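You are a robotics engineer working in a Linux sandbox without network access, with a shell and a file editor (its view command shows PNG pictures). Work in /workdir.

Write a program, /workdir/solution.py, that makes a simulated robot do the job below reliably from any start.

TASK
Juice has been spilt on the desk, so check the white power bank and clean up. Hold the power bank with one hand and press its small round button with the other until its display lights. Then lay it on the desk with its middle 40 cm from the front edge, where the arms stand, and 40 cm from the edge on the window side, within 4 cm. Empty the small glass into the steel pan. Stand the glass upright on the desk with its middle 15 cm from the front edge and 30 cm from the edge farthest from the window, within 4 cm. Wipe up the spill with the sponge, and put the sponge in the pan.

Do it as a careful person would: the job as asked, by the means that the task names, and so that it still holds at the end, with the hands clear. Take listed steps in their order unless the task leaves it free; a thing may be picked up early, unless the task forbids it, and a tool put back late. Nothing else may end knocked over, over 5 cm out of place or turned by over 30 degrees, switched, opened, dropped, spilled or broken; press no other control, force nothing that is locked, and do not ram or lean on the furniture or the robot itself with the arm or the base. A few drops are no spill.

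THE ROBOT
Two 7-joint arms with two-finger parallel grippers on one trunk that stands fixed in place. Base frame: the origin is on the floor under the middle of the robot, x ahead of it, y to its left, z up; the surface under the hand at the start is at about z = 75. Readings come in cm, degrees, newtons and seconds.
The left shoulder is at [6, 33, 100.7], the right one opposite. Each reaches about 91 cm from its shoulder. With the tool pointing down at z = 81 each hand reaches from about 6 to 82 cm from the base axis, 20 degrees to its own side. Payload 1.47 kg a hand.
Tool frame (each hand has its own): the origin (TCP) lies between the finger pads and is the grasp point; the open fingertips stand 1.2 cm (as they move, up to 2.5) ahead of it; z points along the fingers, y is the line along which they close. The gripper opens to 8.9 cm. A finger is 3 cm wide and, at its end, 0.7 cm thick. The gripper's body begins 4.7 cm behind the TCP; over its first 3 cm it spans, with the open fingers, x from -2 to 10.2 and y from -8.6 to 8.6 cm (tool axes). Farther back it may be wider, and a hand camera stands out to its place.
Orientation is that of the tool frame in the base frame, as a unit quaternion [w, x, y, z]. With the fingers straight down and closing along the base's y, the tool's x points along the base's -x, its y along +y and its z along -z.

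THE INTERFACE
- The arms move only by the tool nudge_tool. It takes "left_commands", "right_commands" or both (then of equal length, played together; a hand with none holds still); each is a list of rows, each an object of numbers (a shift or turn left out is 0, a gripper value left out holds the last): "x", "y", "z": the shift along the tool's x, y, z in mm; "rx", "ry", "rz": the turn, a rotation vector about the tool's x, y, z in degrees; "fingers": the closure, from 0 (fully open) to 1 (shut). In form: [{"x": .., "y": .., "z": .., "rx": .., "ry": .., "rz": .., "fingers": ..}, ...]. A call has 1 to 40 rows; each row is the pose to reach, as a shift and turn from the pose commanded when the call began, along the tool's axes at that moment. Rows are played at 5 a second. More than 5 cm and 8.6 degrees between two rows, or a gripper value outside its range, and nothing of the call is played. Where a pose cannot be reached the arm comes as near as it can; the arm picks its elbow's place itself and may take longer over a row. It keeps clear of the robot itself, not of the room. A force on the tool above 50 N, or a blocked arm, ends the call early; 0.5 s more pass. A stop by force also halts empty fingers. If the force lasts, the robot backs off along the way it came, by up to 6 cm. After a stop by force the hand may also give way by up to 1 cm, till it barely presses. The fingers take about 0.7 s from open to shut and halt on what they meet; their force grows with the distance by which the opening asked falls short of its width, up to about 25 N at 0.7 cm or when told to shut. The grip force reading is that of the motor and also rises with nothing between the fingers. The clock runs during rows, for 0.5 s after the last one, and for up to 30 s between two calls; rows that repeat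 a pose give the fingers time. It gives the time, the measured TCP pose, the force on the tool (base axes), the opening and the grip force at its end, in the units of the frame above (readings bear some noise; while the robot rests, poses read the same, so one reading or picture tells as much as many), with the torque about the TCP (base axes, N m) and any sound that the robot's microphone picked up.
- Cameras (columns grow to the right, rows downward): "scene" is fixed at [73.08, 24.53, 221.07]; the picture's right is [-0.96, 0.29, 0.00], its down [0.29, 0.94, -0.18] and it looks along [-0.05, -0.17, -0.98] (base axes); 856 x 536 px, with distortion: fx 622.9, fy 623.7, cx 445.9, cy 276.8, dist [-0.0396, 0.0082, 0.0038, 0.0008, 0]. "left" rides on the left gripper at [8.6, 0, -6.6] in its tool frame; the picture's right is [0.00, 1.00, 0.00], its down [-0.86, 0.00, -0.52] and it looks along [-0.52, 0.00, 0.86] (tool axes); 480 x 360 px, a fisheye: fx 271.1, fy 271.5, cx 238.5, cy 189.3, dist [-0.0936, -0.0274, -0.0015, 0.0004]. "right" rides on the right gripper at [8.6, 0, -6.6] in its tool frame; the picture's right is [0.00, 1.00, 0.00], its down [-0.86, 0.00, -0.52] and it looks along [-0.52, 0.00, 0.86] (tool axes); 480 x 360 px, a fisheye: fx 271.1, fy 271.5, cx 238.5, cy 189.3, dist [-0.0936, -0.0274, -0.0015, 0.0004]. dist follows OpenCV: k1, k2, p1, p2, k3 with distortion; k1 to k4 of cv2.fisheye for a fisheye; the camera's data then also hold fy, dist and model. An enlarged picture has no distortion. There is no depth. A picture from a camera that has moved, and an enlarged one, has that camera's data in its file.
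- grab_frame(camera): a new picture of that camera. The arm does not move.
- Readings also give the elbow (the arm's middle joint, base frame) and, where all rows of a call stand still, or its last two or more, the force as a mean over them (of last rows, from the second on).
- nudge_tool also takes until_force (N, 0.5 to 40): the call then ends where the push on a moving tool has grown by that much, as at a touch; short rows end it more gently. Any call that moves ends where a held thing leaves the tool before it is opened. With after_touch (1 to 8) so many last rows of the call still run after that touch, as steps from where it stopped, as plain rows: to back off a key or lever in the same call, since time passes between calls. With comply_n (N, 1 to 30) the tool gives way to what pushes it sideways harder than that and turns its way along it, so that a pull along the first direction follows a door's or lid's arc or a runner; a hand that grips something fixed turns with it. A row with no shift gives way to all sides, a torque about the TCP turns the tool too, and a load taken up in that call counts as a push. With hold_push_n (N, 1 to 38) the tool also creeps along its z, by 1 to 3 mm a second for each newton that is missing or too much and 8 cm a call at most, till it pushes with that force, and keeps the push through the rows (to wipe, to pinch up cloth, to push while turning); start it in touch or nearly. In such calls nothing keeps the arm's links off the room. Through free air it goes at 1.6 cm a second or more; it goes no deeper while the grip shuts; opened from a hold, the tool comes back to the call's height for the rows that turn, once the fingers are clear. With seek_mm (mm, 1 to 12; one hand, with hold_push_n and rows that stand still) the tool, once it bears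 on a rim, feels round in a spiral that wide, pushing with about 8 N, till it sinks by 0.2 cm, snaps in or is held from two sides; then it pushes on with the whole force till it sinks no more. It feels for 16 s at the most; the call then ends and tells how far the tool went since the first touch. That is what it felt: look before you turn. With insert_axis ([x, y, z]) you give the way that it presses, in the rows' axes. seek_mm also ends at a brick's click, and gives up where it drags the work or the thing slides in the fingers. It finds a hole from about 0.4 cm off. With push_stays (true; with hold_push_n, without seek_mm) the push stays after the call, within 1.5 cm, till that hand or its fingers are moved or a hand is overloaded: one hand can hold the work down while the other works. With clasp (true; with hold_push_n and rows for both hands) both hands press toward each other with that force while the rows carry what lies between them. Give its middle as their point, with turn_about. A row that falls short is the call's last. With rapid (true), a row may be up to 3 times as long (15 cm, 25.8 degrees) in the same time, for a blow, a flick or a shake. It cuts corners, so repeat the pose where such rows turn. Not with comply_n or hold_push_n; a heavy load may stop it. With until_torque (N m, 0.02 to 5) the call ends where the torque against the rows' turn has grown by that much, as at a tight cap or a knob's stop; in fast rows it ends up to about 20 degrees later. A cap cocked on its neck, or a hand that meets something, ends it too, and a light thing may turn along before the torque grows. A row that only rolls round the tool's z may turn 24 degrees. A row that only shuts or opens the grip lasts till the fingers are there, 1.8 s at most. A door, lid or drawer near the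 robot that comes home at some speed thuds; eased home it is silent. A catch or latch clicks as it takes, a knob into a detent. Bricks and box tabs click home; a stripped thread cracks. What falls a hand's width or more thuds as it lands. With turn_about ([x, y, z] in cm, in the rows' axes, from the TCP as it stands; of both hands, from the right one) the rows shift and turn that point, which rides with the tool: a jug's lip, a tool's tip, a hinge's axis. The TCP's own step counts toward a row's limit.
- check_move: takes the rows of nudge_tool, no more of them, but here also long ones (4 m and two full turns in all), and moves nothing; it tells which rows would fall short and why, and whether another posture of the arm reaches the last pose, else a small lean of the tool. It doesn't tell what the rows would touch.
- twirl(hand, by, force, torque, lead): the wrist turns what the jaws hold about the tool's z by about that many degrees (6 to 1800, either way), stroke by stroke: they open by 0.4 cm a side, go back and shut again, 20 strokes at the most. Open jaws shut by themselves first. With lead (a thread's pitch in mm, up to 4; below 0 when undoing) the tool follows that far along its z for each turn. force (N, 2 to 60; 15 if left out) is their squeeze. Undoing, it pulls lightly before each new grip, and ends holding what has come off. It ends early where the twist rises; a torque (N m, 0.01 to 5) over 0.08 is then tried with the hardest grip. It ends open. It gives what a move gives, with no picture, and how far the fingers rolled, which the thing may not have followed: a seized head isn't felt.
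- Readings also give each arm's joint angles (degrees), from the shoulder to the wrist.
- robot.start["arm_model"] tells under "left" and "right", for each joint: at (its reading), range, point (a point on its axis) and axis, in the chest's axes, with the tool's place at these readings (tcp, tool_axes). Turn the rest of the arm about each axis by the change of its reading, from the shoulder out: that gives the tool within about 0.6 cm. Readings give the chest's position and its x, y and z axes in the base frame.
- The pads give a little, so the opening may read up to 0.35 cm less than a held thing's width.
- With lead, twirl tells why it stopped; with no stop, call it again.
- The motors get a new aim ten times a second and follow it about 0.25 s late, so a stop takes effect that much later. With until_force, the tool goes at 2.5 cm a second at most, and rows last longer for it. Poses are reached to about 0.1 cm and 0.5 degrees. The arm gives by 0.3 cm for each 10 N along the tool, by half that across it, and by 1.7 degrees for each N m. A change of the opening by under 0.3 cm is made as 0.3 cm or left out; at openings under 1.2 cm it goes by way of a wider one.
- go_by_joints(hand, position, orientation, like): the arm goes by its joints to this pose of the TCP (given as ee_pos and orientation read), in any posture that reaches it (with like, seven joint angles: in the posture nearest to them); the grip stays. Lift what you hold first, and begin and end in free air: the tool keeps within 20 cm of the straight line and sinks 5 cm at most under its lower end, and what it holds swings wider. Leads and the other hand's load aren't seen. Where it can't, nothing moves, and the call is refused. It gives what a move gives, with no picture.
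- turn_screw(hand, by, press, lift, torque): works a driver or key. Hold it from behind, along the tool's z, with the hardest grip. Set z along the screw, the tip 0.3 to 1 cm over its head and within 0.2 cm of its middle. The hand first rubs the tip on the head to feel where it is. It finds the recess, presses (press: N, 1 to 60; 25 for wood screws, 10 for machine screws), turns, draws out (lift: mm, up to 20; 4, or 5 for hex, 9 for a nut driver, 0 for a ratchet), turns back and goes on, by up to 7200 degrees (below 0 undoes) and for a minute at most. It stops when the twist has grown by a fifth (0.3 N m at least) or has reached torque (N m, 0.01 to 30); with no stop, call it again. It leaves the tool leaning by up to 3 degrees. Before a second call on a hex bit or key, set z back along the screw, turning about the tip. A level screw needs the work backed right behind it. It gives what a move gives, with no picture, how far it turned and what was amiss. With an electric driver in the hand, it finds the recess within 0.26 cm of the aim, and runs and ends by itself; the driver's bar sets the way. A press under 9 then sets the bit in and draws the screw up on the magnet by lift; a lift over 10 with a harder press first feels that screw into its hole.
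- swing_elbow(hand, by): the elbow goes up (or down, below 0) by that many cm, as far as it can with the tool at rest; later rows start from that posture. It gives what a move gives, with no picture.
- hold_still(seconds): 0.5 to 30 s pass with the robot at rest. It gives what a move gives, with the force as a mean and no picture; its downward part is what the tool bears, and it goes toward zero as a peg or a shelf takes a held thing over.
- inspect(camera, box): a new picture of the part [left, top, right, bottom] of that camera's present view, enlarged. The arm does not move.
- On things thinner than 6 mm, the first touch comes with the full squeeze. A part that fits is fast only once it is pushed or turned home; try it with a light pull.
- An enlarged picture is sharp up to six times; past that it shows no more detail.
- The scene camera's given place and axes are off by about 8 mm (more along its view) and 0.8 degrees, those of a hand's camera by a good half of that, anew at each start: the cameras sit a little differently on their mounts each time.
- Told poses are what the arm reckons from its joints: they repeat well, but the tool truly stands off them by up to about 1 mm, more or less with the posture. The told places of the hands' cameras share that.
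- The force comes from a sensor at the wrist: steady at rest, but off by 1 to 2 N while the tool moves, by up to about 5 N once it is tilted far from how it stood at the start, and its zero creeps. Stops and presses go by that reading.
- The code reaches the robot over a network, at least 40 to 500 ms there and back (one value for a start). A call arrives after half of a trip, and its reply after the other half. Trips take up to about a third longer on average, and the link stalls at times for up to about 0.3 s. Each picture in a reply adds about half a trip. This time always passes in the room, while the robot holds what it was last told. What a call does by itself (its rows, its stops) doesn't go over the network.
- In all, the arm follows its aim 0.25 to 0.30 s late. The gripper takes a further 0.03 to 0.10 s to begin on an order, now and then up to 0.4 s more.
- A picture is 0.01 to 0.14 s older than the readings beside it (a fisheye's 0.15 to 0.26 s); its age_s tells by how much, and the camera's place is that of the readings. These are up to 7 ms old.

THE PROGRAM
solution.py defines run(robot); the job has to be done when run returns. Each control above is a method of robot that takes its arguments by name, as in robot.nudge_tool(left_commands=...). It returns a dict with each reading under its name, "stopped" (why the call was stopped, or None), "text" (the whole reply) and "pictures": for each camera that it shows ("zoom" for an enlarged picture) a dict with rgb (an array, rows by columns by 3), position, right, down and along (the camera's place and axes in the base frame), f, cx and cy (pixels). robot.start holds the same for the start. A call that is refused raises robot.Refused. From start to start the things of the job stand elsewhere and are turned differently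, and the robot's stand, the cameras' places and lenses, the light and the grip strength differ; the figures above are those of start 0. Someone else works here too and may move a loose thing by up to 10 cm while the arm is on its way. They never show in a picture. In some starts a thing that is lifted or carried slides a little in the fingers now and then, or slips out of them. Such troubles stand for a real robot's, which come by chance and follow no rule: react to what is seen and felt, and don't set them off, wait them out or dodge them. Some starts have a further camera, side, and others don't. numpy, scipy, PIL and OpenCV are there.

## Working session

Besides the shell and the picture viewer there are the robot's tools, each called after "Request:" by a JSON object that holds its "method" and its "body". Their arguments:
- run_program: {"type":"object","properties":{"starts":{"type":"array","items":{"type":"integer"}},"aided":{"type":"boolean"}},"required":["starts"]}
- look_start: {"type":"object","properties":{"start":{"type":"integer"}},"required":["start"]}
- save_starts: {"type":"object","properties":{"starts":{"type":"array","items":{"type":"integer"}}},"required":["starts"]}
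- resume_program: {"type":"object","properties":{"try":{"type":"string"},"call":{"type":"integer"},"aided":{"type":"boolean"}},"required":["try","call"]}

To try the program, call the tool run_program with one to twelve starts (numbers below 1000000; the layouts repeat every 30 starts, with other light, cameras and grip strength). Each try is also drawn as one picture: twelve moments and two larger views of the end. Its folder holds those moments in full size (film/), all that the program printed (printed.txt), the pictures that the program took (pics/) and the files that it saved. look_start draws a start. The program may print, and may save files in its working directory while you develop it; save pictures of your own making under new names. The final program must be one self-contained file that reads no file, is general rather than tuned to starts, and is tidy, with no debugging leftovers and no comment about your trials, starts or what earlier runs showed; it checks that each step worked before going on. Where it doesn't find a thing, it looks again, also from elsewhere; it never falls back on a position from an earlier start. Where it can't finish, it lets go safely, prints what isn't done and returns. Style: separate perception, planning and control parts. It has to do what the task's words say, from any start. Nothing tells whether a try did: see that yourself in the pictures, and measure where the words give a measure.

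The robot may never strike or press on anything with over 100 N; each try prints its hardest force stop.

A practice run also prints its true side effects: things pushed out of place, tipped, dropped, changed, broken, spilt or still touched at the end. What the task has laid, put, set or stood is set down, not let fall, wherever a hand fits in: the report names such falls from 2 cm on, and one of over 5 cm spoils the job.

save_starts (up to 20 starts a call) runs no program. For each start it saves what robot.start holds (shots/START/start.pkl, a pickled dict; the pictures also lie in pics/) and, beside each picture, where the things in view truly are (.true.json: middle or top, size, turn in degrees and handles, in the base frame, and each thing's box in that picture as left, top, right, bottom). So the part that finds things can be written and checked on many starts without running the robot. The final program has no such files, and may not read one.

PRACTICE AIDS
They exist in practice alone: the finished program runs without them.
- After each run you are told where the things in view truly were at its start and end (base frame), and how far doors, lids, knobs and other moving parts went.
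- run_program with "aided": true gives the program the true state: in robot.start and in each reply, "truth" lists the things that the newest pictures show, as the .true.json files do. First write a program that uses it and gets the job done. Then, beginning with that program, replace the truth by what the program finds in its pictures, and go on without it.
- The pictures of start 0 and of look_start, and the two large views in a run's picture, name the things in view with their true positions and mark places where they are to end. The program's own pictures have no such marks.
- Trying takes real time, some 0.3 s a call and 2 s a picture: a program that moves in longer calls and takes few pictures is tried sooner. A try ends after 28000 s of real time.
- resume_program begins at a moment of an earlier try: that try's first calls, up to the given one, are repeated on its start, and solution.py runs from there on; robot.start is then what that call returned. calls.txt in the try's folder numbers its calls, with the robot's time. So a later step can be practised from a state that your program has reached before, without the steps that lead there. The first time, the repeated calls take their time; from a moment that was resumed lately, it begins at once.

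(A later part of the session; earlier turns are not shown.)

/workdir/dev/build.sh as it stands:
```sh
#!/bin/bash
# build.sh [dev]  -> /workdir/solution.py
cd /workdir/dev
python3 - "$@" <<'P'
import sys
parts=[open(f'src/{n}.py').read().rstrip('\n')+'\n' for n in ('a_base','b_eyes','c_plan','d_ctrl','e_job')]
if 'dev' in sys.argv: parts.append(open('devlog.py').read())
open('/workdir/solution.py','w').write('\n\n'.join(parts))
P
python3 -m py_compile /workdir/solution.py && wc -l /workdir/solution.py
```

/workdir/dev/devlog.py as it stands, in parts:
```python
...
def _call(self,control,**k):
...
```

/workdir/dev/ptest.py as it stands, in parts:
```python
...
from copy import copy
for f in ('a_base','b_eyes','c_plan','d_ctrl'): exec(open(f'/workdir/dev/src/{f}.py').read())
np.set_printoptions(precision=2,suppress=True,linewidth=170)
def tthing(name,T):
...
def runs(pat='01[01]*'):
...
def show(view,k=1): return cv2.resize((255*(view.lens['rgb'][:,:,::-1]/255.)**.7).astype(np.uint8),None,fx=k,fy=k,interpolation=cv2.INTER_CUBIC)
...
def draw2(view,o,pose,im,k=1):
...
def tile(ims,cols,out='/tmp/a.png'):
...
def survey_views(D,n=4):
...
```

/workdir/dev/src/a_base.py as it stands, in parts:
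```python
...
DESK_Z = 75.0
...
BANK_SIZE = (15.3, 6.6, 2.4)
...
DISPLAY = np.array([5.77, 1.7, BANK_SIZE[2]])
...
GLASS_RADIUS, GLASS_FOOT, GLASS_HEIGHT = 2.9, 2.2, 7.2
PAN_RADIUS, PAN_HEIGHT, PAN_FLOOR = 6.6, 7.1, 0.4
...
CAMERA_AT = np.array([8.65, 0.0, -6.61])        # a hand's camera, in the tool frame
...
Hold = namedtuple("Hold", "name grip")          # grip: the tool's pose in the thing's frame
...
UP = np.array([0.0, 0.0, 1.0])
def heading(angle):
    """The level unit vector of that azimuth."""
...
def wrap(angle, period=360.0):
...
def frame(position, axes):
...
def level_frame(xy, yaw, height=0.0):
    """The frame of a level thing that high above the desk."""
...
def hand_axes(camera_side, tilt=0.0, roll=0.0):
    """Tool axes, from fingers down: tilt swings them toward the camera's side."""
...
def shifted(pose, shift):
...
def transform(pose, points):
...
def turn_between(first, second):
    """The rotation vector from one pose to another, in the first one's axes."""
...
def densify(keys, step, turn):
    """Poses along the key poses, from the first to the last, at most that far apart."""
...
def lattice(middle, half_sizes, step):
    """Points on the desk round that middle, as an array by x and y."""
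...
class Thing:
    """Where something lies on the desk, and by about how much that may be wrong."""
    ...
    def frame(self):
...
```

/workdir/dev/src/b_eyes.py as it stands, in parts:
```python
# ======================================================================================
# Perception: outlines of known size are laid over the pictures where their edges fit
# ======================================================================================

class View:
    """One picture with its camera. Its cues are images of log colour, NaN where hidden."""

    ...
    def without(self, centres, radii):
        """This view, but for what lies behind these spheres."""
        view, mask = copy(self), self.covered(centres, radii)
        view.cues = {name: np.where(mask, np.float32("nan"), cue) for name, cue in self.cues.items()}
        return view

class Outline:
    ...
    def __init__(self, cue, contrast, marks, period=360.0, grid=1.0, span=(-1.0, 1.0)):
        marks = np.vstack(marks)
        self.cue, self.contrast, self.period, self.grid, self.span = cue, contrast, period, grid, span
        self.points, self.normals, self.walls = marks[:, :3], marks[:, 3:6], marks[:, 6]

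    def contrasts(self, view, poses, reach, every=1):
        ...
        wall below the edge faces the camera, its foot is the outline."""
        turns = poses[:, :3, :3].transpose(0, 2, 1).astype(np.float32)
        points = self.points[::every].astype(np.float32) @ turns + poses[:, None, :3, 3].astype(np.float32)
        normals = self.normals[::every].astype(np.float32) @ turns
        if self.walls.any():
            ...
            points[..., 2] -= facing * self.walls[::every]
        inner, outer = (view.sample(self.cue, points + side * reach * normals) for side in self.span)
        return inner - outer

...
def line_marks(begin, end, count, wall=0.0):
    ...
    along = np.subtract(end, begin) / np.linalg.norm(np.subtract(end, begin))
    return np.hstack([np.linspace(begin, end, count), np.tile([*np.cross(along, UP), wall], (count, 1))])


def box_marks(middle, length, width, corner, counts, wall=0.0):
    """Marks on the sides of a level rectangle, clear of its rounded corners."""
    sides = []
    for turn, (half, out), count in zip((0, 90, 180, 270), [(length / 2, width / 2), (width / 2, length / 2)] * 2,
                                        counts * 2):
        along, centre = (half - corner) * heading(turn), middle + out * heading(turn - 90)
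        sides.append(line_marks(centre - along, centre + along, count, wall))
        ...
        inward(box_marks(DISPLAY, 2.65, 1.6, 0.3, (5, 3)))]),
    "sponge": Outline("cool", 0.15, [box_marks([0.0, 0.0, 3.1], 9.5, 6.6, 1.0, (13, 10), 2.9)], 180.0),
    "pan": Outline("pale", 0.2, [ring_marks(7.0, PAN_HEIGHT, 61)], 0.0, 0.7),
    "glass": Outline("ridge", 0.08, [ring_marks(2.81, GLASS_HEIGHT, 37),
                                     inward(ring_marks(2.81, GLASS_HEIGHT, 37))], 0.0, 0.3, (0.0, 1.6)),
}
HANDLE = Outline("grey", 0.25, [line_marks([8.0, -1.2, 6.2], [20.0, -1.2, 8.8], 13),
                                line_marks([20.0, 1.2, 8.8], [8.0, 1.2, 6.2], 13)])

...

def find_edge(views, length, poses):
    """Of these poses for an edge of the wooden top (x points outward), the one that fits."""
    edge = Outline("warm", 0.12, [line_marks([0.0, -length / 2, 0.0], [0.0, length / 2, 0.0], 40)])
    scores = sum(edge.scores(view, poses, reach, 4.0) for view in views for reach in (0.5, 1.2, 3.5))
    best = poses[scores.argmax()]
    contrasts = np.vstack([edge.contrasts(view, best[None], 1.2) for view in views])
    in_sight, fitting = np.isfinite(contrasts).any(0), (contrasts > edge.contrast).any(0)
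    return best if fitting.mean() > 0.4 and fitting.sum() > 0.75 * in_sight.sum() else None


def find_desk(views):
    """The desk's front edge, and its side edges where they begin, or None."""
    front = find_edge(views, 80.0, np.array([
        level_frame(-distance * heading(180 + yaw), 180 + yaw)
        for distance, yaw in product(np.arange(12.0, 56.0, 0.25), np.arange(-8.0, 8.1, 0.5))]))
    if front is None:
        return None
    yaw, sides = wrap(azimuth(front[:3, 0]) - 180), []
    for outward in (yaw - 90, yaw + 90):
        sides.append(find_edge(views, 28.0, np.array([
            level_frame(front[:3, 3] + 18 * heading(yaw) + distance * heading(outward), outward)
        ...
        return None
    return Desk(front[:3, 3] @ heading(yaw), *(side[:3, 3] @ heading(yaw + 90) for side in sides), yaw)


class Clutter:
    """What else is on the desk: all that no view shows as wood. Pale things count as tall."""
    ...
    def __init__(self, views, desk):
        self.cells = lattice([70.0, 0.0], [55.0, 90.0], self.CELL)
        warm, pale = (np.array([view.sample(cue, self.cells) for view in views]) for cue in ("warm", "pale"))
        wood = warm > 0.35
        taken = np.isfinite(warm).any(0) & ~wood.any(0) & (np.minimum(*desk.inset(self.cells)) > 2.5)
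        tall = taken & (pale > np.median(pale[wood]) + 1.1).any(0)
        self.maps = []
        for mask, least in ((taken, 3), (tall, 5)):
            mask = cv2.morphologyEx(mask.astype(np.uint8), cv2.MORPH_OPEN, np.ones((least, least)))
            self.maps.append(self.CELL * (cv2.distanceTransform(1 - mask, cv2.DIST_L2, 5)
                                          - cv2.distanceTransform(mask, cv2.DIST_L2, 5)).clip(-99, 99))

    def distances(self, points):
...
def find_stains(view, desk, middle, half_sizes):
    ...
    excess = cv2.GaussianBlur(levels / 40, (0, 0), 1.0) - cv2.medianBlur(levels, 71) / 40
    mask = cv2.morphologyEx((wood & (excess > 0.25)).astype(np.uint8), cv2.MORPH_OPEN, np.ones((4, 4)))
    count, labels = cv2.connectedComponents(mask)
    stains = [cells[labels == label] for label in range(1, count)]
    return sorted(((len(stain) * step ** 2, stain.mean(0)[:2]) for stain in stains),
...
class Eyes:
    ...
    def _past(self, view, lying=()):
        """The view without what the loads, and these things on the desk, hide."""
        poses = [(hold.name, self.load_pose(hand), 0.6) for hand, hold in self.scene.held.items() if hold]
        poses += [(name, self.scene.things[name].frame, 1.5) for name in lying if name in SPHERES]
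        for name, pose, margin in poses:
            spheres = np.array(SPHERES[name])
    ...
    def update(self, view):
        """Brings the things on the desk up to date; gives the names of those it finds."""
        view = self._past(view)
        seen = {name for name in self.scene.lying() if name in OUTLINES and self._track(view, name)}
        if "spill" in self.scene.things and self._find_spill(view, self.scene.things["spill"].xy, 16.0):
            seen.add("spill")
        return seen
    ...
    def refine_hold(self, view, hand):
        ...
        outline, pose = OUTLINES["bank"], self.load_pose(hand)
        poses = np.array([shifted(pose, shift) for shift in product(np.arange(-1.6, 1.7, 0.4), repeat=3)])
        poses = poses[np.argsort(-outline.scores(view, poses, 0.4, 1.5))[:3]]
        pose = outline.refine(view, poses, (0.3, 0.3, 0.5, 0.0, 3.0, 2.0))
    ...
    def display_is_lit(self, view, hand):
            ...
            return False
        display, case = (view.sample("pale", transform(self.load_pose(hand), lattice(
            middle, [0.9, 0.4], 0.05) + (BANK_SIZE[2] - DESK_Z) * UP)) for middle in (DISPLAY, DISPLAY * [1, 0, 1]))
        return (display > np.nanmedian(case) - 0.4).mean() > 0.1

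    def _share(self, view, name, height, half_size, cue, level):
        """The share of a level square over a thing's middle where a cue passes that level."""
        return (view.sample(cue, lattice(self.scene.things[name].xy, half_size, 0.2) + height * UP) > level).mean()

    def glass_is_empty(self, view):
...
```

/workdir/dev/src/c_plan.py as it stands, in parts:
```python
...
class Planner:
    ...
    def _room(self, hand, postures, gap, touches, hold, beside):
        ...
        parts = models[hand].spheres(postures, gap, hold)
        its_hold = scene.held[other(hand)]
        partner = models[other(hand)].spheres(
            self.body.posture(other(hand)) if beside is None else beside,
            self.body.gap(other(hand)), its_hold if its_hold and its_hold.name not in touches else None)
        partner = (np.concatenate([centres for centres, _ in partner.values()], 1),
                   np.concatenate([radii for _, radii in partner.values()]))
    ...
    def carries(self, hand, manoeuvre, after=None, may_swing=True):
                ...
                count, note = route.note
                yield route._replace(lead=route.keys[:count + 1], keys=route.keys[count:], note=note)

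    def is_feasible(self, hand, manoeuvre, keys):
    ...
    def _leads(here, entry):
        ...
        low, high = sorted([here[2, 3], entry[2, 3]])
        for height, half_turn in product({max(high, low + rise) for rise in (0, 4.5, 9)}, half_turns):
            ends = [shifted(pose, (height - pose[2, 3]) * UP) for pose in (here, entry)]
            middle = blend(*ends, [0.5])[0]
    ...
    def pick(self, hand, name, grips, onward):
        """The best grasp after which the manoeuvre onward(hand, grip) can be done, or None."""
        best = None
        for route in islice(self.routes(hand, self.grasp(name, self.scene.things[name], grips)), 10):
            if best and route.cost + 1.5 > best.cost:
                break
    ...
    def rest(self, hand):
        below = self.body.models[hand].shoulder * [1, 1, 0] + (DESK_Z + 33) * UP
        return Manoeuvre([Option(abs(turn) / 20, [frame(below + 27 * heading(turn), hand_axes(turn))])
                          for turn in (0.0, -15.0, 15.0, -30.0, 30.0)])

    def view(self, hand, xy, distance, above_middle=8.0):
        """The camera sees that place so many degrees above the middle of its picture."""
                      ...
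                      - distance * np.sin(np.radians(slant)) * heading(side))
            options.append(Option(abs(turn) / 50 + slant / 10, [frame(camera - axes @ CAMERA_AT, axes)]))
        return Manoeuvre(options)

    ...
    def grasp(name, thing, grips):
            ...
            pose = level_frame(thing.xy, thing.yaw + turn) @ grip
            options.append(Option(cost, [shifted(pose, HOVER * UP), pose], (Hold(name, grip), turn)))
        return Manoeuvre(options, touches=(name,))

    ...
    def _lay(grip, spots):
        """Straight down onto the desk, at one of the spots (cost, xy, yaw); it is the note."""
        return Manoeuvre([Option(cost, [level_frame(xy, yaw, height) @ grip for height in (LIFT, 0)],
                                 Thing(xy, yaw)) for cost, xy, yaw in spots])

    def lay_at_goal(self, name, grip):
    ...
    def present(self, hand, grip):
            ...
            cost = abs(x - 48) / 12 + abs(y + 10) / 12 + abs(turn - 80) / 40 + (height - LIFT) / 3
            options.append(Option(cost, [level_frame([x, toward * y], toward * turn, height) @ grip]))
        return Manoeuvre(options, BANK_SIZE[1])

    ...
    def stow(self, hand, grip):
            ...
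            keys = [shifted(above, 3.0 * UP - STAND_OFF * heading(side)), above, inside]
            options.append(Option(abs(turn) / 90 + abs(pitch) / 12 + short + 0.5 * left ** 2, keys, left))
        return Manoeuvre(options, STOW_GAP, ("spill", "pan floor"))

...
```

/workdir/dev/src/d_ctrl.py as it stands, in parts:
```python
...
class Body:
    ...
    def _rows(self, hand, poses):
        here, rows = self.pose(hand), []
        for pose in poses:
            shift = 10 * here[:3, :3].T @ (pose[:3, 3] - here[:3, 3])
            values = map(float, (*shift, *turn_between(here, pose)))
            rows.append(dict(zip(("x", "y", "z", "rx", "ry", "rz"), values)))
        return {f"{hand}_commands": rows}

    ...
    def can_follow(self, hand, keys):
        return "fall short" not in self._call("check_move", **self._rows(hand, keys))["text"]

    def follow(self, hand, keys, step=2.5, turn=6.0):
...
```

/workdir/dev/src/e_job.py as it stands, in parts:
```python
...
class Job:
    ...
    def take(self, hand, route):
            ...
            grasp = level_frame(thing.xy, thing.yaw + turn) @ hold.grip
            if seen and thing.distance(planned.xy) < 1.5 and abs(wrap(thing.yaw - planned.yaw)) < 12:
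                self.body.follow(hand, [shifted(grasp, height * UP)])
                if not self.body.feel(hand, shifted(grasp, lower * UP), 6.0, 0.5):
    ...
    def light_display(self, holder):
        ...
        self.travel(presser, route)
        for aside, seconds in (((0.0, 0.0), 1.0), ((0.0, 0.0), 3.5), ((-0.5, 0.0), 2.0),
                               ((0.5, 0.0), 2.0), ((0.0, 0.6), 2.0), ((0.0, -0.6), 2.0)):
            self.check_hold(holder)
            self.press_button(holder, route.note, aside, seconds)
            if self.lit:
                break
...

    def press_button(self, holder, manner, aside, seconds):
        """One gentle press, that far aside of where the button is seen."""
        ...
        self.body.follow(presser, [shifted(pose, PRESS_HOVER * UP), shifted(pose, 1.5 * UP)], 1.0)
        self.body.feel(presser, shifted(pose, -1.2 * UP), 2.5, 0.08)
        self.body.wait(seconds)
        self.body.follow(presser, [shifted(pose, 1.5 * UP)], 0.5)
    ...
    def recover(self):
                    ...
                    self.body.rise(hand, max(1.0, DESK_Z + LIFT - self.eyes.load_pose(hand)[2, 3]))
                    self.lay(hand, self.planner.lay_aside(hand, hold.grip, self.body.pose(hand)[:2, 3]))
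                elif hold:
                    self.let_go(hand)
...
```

```bash
cd /workdir/dev; python3 - <<'P'
import re
def sub(f,a,b):
    s=open(f'src/{f}.py').read(); assert s.count(a)==1,(f,a,s.count(a)); open(f'src/{f}.py','w').write(s.replace(a,b))
s=open('src/b_eyes.py').read()
i=s.index('def find_edge'); j=s.index('def find_desk')
s=s[:i]+'''def find_edge(views, length, poses):
    """Of these poses for an edge of the top (x points outward), the one where the wood ends."""
    edge = Outline("warm", 0.12, [line_marks([0, -length / 2, 0], [0, length / 2, 0], 40)])

    def wood_share(side):
        points = np.vstack([edge.points + side * out * edge.normals for out in (1, 3, 5, 7)])
        points = points[::2] @ poses[:, :3, :3].transpose(0, 2, 1) + poses[:, None, :3, 3]
        warm = np.hstack([view.sample("warm", points) for view in views])
        return (warm > WOOD).sum(1) / (np.isfinite(warm).sum(1) + 20)

    endings = wood_share(-1) - 3 * wood_share(1)
    rough = poses[endings.argmax()]
    near = poses[np.abs((poses[:, :3, 3] - rough[:3, 3]) @ rough[:3, 0]) < 2.5]
    scores = sum(edge.scores(view, near, reach, 4.0) for view in views for reach in (0.5, 1.2))
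    best = near[scores.argmax()]
    contrasts = np.vstack([edge.contrasts(view, best[None], 1.2) for view in views])
    return best if endings.max() > 0.4 and (contrasts > edge.contrast).any(0).mean() > 0.5 else None


'''+s[j:]
s=s.replace('wood = warm > 0.35','wood = warm > WOOD')
s=s.replace('''# ======================================================================================

class View:''','''# ======================================================================================

WOOD = 0.35             # the desk top is warmer in colour than this, the room around it is not


class View:''')
open('src/b_eyes.py','w').write(s)

sub('d_ctrl','''        here, rows = self.pose(hand), []
        for pose in poses:
            shift = 10 * here[:3, :3].T @ (pose[:3, 3] - here[:3, 3])
            values = map(float, (*shift, *turn_between(here, pose)))
            rows.append(dict(zip(("x", "y", "z", "rx", "ry", "rz"), values)))
''','''        """The rows for these poses; their turn runs on unbroken past a half turn."""
        here, rows, turn = self.pose(hand), [], np.zeros(3)
        for pose in poses:
            shift = 10 * here[:3, :3].T @ (pose[:3, 3] - here[:3, 3])
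            short = turn_between(here, pose)
            turns = np.outer([1.0, 1.0 - 360 / max(np.linalg.norm(short), 1.0)], short)
            turn = turns[np.linalg.norm(turns - turn, axis=1).argmin()]
            rows.append(dict(zip(("x", "y", "z", "rx", "ry", "rz"), map(float, (*shift, *turn)))))
''')
sub('d_ctrl','''        return "fall short" not in self._call("check_move", **self._rows(hand, keys))["text"]
''','''        poses = densify([self.pose(hand)] + keys, 30.0, 25.0)[1:41]
        return "fall short" not in self._call("check_move", **self._rows(hand, poses))["text"]
''')
sub('e_job','''        for aside, seconds in (((0.0, 0.0), 1.0), ((0.0, 0.0), 3.5), ((-0.5, 0.0), 2.0),
                               ((0.5, 0.0), 2.0), ((0.0, 0.6), 2.0), ((0.0, -0.6), 2.0)):
            self.check_hold(holder)
            self.press_button(holder, route.note, aside, seconds)
''','''        asides = ((0.0, 0.0), (-0.5, 0.0), (0.5, 0.0), (0.0, 0.6), (0.0, -0.6))
        for aside, force in [(asides[0], 2.5), *product(asides, [4.0])]:
            self.check_hold(holder)
            self.press_button(holder, route.note, aside, force)
''')
sub('e_job','def press_button(self, holder, manner, aside, seconds):','def press_button(self, holder, manner, aside, force):')
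sub('e_job','''-1.2 * UP), 2.5, 0.08)
        self.body.wait(seconds)''','''-1.2 * UP), force, 0.08)
        self.body.wait(1.0)''')
P
grep -n "wait(" src/*.py; awk 'length>100{print FILENAME": "FNR": "length}' src/*.py; grep -h check runs/../../runs/013_start20/trace.txt 2>/dev/null | head -3; grep " check " /workdir/runs/01[23]*/trace.txt | cut -c1-330 | head -20
```

```text
src/d_ctrl.py:104:    def wait(self, seconds):
src/e_job.py:260:        self.body.wait(1.0)
src/e_job.py:294:        self.body.wait(2.0)
src/b_eyes.py: 61: 101
src/b_eyes.py: 70: 102
src/b_eyes.py: 77: 107
src/b_eyes.py: 82: 101
src/b_eyes.py: 125: 105
src/b_eyes.py: 131: 114
src/b_eyes.py: 154: 103
src/b_eyes.py: 157: 104
src/b_eyes.py: 224: 103
src/b_eyes.py: 234: 109
src/b_eyes.py: 236: 101
src/b_eyes.py: 242: 103
src/b_eyes.py: 263: 103
src/b_eyes.py: 292: 106
src/b_eyes.py: 351: 104
src/b_eyes.py: 395: 106
src/b_eyes.py: 410: 116
src/b_eyes.py: 415: 115
src/c_plan.py: 98: 104
src/c_plan.py: 210: 101
src/c_plan.py: 222: 102
src/c_plan.py: 231: 101
src/c_plan.py: 277: 102
src/c_plan.py: 288: 105
src/c_plan.py: 297: 101
src/c_plan.py: 303: 101
src/c_plan.py: 328: 102
src/c_plan.py: 397: 106
src/e_job.py: 140: 101
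src/e_job.py: 364: 104
/workdir/runs/012_start7/trace.txt:62 empty_glass>pour>bring_to_pan>carry check left hand would fall short: row 12 (row 12: the arm is stretched; short by 0.8 cm and 291.0 degrees; another posture of the arm reaches the last pose)
/workdir/runs/012_start7/trace.txt:63 empty_glass>pour>bring_to_pan>carry check left hand would fall short: row 13 (row 13: the arm is stretched; short by 0.8 cm and 306.0 degrees; another posture of the arm reaches the last pose)
/workdir/runs/013_start20/trace.txt:70 empty_glass>pour>bring_to_pan>carry check left hand would fall short: row 12 (row 12: the arm is stretched; short by 0.6 cm and 247.0 degrees; another posture of the arm reaches the last pose)
/workdir/runs/013_start20/trace.txt:71 empty_glass>pour>bring_to_pan>carry check left hand would fall short: row 13 (row 13: the arm is stretched; short by 0.7 cm and 260.0 degrees; another posture of the arm reaches the last pose)
/workdir/runs/013_start20/trace.txt:72 empty_glass>pour>bring_to_pan>carry check left hand would fall short: row 11 (row 11: the arm is stretched; short by 0.5 cm and 235.0 degrees; another posture of the arm reaches the last pose)
/workdir/runs/013_start20/trace.txt:73 empty_glass>pour>bring_to_pan>carry check left hand would fall short: row 12 (row 12: the arm is stretched; short by 0.6 cm and 247.0 degrees; another posture of the arm reaches the last pose)
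/workdir/runs/013_start20/trace.txt:74 empty_glass>pour>bring_to_pan>carry check left hand would fall short: row 13 (row 13: the arm is stretched; short by 0.7 cm and 261.0 degrees; another posture of the arm reaches the last pose)
/workdir/runs/013_start20/trace.txt:75 empty_glass>pour>bring_to_pan>carry check left hand would fall short: row 11 (row 11: the arm is stretched; short by 0.5 cm and 235.0 degrees; another posture of the arm reaches the last pose)
/workdir/runs/013_start20/trace.txt:76 empty_glass>pour>bring_to_pan>carry check left hand would fall short: row 11 (row 11: the arm is stretched; short by 0.5 cm and 235.0 degrees; another posture of the arm reaches the last pose)
/workdir/runs/013_start20/trace.txt:77 empty_glass>pour>bring_to_pan>carry check left hand would fall short: row 11 (row 11: the arm is stretched; short by 0.5 cm and 235.0 degrees; another posture of the arm reaches the last pose)
```

```bash
cd /workdir/dev; python3 - <<'P'
def sub(f,a,b):
    s=open(f'src/{f}.py').read(); assert s.count(a)==1,(f,a,s.count(a)); open(f'src/{f}.py','w').write(s.replace(a,b))
E='b_eyes'
sub(E,'''        view, mask = copy(self), self.covered(centres, radii)
        view.cues = {name: np.where(mask, np.float32("nan"), cue) for name, cue in self.cues.items()}
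''','''        view, mask, hidden = copy(self), self.covered(centres, radii), np.float32("nan")
        view.cues = {name: np.where(mask, hidden, cue) for name, cue in self.cues.items()}
''')
sub(E,'''        self.cue, self.contrast, self.period, self.grid, self.span = cue, contrast, period, grid, span
''','''        self.cue, self.contrast, self.span = cue, contrast, span
        self.period, self.grid = period, grid
''')
sub(E,'''        turns = poses[:, :3, :3].transpose(0, 2, 1).astype(np.float32)
        points = self.points[::every].astype(np.float32) @ turns + poses[:, None, :3, 3].astype(np.float32)
''','''        poses = poses.astype(np.float32)
        turns = poses[:, :3, :3].transpose(0, 2, 1)
        points = self.points[::every].astype(np.float32) @ turns + poses[:, None, :3, 3]
''')
sub(E,'''        inner, outer = (view.sample(self.cue, points + side * reach * normals) for side in self.span)
''','''        inner, outer = (view.sample(self.cue, points + way * reach * normals) for way in self.span)
''')
sub(E,'''    return np.hstack([np.linspace(begin, end, count), np.tile([*np.cross(along, UP), wall], (count, 1))])
''','''    shared = np.tile([*np.cross(along, UP), wall], (count, 1))
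    return np.hstack([np.linspace(begin, end, count), shared])
''')
sub(E,'''    sides = []
    for turn, (half, out), count in zip((0, 90, 180, 270), [(length / 2, width / 2), (width / 2, length / 2)] * 2,
                                        counts * 2):
''','''    sides, halves = [], [(length / 2, width / 2), (width / 2, length / 2)]
    for turn, (half, out), count in zip((0, 90, 180, 270), halves * 2, counts * 2):
''')
sub(E,'''    "sponge": Outline("cool", 0.15, [box_marks([0.0, 0.0, 3.1], 9.5, 6.6, 1.0, (13, 10), 2.9)], 180.0),
    "pan": Outline("pale", 0.2, [ring_marks(7.0, PAN_HEIGHT, 61)], 0.0, 0.7),
    "glass": Outline("ridge", 0.08, [ring_marks(2.81, GLASS_HEIGHT, 37),
                                     inward(ring_marks(2.81, GLASS_HEIGHT, 37))], 0.0, 0.3, (0.0, 1.6)),
''','''    "sponge": Outline("cool", 0.15, [box_marks([0.0, 0.0, 3.1], 9.5, 6.6, 1.0, (13, 10), 2.9)],
                      period=180.0),
    "pan": Outline("pale", 0.2, [ring_marks(7.0, PAN_HEIGHT, 61)], period=0.0, grid=0.7),
    "glass": Outline("ridge", 0.08, [ring_marks(2.81, GLASS_HEIGHT, 37),
                                     inward(ring_marks(2.81, GLASS_HEIGHT, 37))],
                     period=0.0, grid=0.3, span=(0.0, 1.6)),
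''')
sub(E,'''    return Desk(front[:3, 3] @ heading(yaw), *(side[:3, 3] @ heading(yaw + 90) for side in sides), yaw)
''','''    window, far = (side[:3, 3] @ heading(yaw + 90) for side in sides)
    return Desk(front[:3, 3] @ heading(yaw), window, far, yaw)
''')
sub(E,'''        warm, pale = (np.array([view.sample(cue, self.cells) for view in views]) for cue in ("warm", "pale"))
        wood = warm > WOOD
        taken = np.isfinite(warm).any(0) & ~wood.any(0) & (np.minimum(*desk.inset(self.cells)) > 2.5)
''','''        warm, pale = (np.array([view.sample(cue, self.cells) for view in views])
                      for cue in ("warm", "pale"))
        wood, on_desk = warm > WOOD, np.minimum(*desk.inset(self.cells)) > 2.5
        taken = np.isfinite(warm).any(0) & ~wood.any(0) & on_desk
''')
sub(E,'''            mask = cv2.morphologyEx(mask.astype(np.uint8), cv2.MORPH_OPEN, np.ones((least, least)))
            self.maps.append(self.CELL * (cv2.distanceTransform(1 - mask, cv2.DIST_L2, 5)
                                          - cv2.distanceTransform(mask, cv2.DIST_L2, 5)).clip(-99, 99))
''','''            mask = without_specks(mask, least)
            outside, inside = (cv2.distanceTransform(m, cv2.DIST_L2, 5) for m in (1 - mask, mask))
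            self.maps.append(self.CELL * (outside - inside).clip(-99, 99))
''')
sub(E,'''class Clutter:''','''def without_specks(mask, size):
    return cv2.morphologyEx(mask.astype(np.uint8), cv2.MORPH_OPEN, np.ones((size, size)))


class Clutter:''')
sub(E,'''    mask = cv2.morphologyEx((wood & (excess > 0.25)).astype(np.uint8), cv2.MORPH_OPEN, np.ones((4, 4)))
    count, labels = cv2.connectedComponents(mask)
''','''    count, labels = cv2.connectedComponents(without_specks(wood & (excess > 0.25), 4))
''')
sub(E,'''        poses = [(hold.name, self.load_pose(hand), 0.6) for hand, hold in self.scene.held.items() if hold]
''','''        poses = [(hold.name, self.load_pose(hand), 0.6)
                 for hand, hold in self.scene.held.items() if hold]
''')
sub(E,'''        view = self._past(view)
        seen = {name for name in self.scene.lying() if name in OUTLINES and self._track(view, name)}
        if "spill" in self.scene.things and self._find_spill(view, self.scene.things["spill"].xy, 16.0):
''','''        view, spill = self._past(view), self.scene.things.get("spill")
        seen = {name for name in self.scene.lying() if name in OUTLINES and self._track(view, name)}
        if spill and self._find_spill(view, spill.xy, 16.0):
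''')
sub(E,'''        poses = np.array([shifted(pose, shift) for shift in product(np.arange(-1.6, 1.7, 0.4), repeat=3)])
''','''        shifts = product(np.arange(-1.6, 1.7, 0.4), repeat=3)
        poses = np.array([shifted(pose, shift) for shift in shifts])
''')
sub(E,'''        display, case = (view.sample("pale", transform(self.load_pose(hand), lattice(
            middle, [0.9, 0.4], 0.05) + (BANK_SIZE[2] - DESK_Z) * UP)) for middle in (DISPLAY, DISPLAY * [1, 0, 1]))
''','''        patch = lattice([0.0, 0.0], [0.9, 0.4], 0.05) - DESK_Z * UP
        display, case = (view.sample("pale", transform(self.load_pose(hand), middle + patch))
                         for middle in (DISPLAY, DISPLAY * [1, 0, 1]))
''')
sub(E,'''        return (view.sample(cue, lattice(self.scene.things[name].xy, half_size, 0.2) + height * UP) > level).mean()
''','''        square = lattice(self.scene.things[name].xy, half_size, 0.2) + height * UP
        return (view.sample(cue, square) > level).mean()
''')
C='c_plan'
sub(C,'''        its_hold = scene.held[other(hand)]
        partner = models[other(hand)].spheres(
            self.body.posture(other(hand)) if beside is None else beside,
            self.body.gap(other(hand)), its_hold if its_hold and its_hold.name not in touches else None)
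''','''        its_hold = scene.held[other(hand)]
        partner = models[other(hand)].spheres(
            self.body.posture(other(hand)) if beside is None else beside,
            self.body.gap(other(hand)), None if its_hold and its_hold.name in touches else its_hold)
''')
sub(C,'''                yield route._replace(lead=route.keys[:count + 1], keys=route.keys[count:], note=note)
''','''                lead, keys = route.keys[:count + 1], route.keys[count:]
                yield route._replace(lead=lead, keys=keys, note=note)
''')
sub(C,'''        for height, half_turn in product({max(high, low + rise) for rise in (0, 4.5, 9)}, half_turns):
''','''        heights = {max(high, low + rise) for rise in (0, 4.5, 9)}
        for height, half_turn in product(heights, half_turns):
''')
sub(C,'''        best = None
        for route in islice(self.routes(hand, self.grasp(name, self.scene.things[name], grips)), 10):
''','''        best, grasp = None, self.grasp(name, self.scene.things[name], grips)
        for route in islice(self.routes(hand, grasp), 10):
''')
sub(C,'''        return Manoeuvre([Option(abs(turn) / 20, [frame(below + 27 * heading(turn), hand_axes(turn))])
                          for turn in (0.0, -15.0, 15.0, -30.0, 30.0)])
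''','''        return Manoeuvre([
            Option(abs(turn) / 20, [frame(below + 27 * heading(turn), hand_axes(turn))])
            for turn in (0.0, -15.0, 15.0, -30.0, 30.0)])
''')
sub(C,'''            options.append(Option(abs(turn) / 50 + slant / 10, [frame(camera - axes @ CAMERA_AT, axes)]))
''','''            pose = frame(camera - axes @ CAMERA_AT, axes)
            options.append(Option(abs(turn) / 50 + slant / 10, [pose]))
''')
sub(C,'''            options.append(Option(cost, [shifted(pose, HOVER * UP), pose], (Hold(name, grip), turn)))
''','''            keys = [shifted(pose, HOVER * UP), pose]
            options.append(Option(cost, keys, (Hold(name, grip), turn)))
''')
sub(C,'''        return Manoeuvre([Option(cost, [level_frame(xy, yaw, height) @ grip for height in (LIFT, 0)],
                                 Thing(xy, yaw)) for cost, xy, yaw in spots])
''','''        return Manoeuvre([
            Option(cost, [level_frame(xy, yaw, up) @ grip for up in (LIFT, 0)], Thing(xy, yaw))
            for cost, xy, yaw in spots])
''')
sub(C,'''            options.append(Option(cost, [level_frame([x, toward * y], toward * turn, height) @ grip]))
''','''            bank = level_frame([x, toward * y], toward * turn, height)
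            options.append(Option(cost, [bank @ grip]))
''')
sub(C,'''            options.append(Option(abs(turn) / 90 + abs(pitch) / 12 + short + 0.5 * left ** 2, keys, left))
''','''            cost = abs(turn) / 90 + abs(pitch) / 12 + short + 0.5 * left ** 2
            options.append(Option(cost, keys, left))
''')
J='e_job'
sub(J,'''            if seen and thing.distance(planned.xy) < 1.5 and abs(wrap(thing.yaw - planned.yaw)) < 12:
''','''            moved = thing.distance(planned.xy) > 1.5 or abs(wrap(thing.yaw - planned.yaw)) > 12
            if seen and not moved:
''')
sub(J,'''                    self.lay(hand, self.planner.lay_aside(hand, hold.grip, self.body.pose(hand)[:2, 3]))
''','''                    here = self.body.pose(hand)[:2, 3]
                    self.lay(hand, self.planner.lay_aside(hand, hold.grip, here))
''')
sub(J,'self.body.wait(1.0)','self.body.wait(1.5)')
P
awk 'length>100{print FILENAME": "FNR": "length}' src/*.py; ./build.sh dev; cat > /tmp/t_edge2.py <<'E'
exec(open('/workdir/dev/ptest.py').read())
for s,D in runs('013*'):
    top=[t for t in D['start']['truth'] if t['name']=='repair desk'][0]['top']
    b,sc,ey,vs=survey_views(D,4)
    t=time.time(); ok=ey.survey(vs); d=sc.desk
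    print(s,ok,d and np.array([d.front-top[0]+43.2,d.window-top[1]+60,d.far-top[1]-60,d.yaw]),{n:round(t.distance(tthing(n,D['start']['truth']).xy),1) for n,t in sc.things.items() if n!='spill' and tthing(n,D['start']['truth'])},'%.1f'%(time.time()-t),flush=True)
E
python3 /tmp/t_edge2.py
```

```text
1749 /workdir/solution.py
10 True [ 0.25  0.75  0.25 -0.5 ] {'bank': 0.2, 'sponge': 0.2, 'pan': 1.1, 'glass': 0.3} 3.5
11 True [ 0.5  -0.25  0.25 -0.5 ] {'bank': 0.3, 'sponge': 0.3, 'pan': 0.3, 'glass': 0.2} 3.7
14 True [ 0.5  -0.75 -0.25  0.  ] {'bank': 0.4, 'sponge': 0.4, 'pan': 0.2, 'glass': 0.2} 4.2
15 True [ 0.75  0.5   0.   -0.5 ] {'bank': 0.4, 'sponge': 0.4, 'pan': 0.6, 'glass': 0.3} 4.1
18 True [ 0.5   0.   -0.25  0.  ] {'bank': 0.0, 'sponge': 0.2, 'pan': 1.1, 'glass': 0.3} 4.5
19 True [ 0.75 -0.   -0.25  0.  ] {'bank': 0.5, 'sponge': 0.3, 'pan': 0.1, 'glass': 0.2} 4.0
20 True [ 0.5  0.  -0.   0. ] {'bank': 0.2, 'sponge': 0.1, 'pan': 0.1, 'glass': 0.3} 3.6
22 True [ 0.5   0.75  0.25 -0.5 ] {'bank': 0.1, 'sponge': 0.1, 'pan': 0.4, 'glass': 0.1} 3.7
24 True [ 0.75 -0.25 -0.    0.  ] {'bank': 0.2, 'sponge': 0.3, 'pan': 58.3, 'glass': 0.1} 3.5
25 True [ 0.5  -0.25 -0.25  0.  ] {'bank': 0.2, 'sponge': 0.3, 'pan': 0.6, 'glass': 0.2} 3.6
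8 True [ 0.75  0.75  0.25 -0.5 ] {'bank': 0.8, 'sponge': 0.4, 'pan': 0.3, 'glass': 0.3} 3.7
9 True [ 0.75 -0.25 -0.5   0.  ] {'bank': 0.1, 'sponge': 0.3, 'pan': 0.1, 'glass': 0.1} 3.8
```

```bash
cd /workdir/dev; cat > /tmp/t_24.py <<'E'
exec(open('/workdir/dev/ptest.py').read())
for s,D in runs('013_start24'):
    b,sc,ey,vs=survey_views(D,4)
    sc.desk=find_desk(vs); ims=[]
    t=tthing('pan',D['start']['truth']); print(t.xy,t.yaw,[(x['name'],x.get('centre') or x.get('top')) for x in D['start']['truth'] if 'pan' in x['name']])
    o=OUTLINES['pan']
    for v in vs:
        places=lattice([60,0],[45,75],o.grid); places=places[np.isfinite(v.sample('pale',places))]; places=places[np.minimum(*sc.desk.inset(places))>0]
        pose=o.search(v,places[:,:2],[0.]); print(pose[:2,3],o.support(v,pose),'true',o.support(v,t.frame),v.doubt(pose[:3,3]))
        im=show(v,2); draw2(v,o,pose,im,2); ims.append(im)
    tile(ims,2)
E
python3 /tmp/t_24.py
```

```text
[84.1 17.8] -73.73979529168798 [('milk pan', [86.2, 10.6, 79.9]), ('spare pan', [84.1, 17.8, 75.5])]
[84.02 17.84] (np.float64(1.0), np.float64(0.9180327868852459)) true (np.float64(1.0), np.float64(0.9344262295081968)) 1.1056921623505758
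[ 45.28 -27.66] (np.float64(1.0), np.float64(0.32786885245901637)) true (np.float64(0.0), np.float64(0.0)) 0.5806193844064473
[ 48.45 -28.34] (np.float64(0.6557377049180327), np.float64(0.95)) true (np.float64(0.26229508196721313), np.float64(1.0)) 1.0327372586966328
[ 47.64 -29.32] (np.float64(1.0), np.float64(0.32786885245901637)) true (np.float64(0.26229508196721313), np.float64(0.9375)) 0.52872931898433
```

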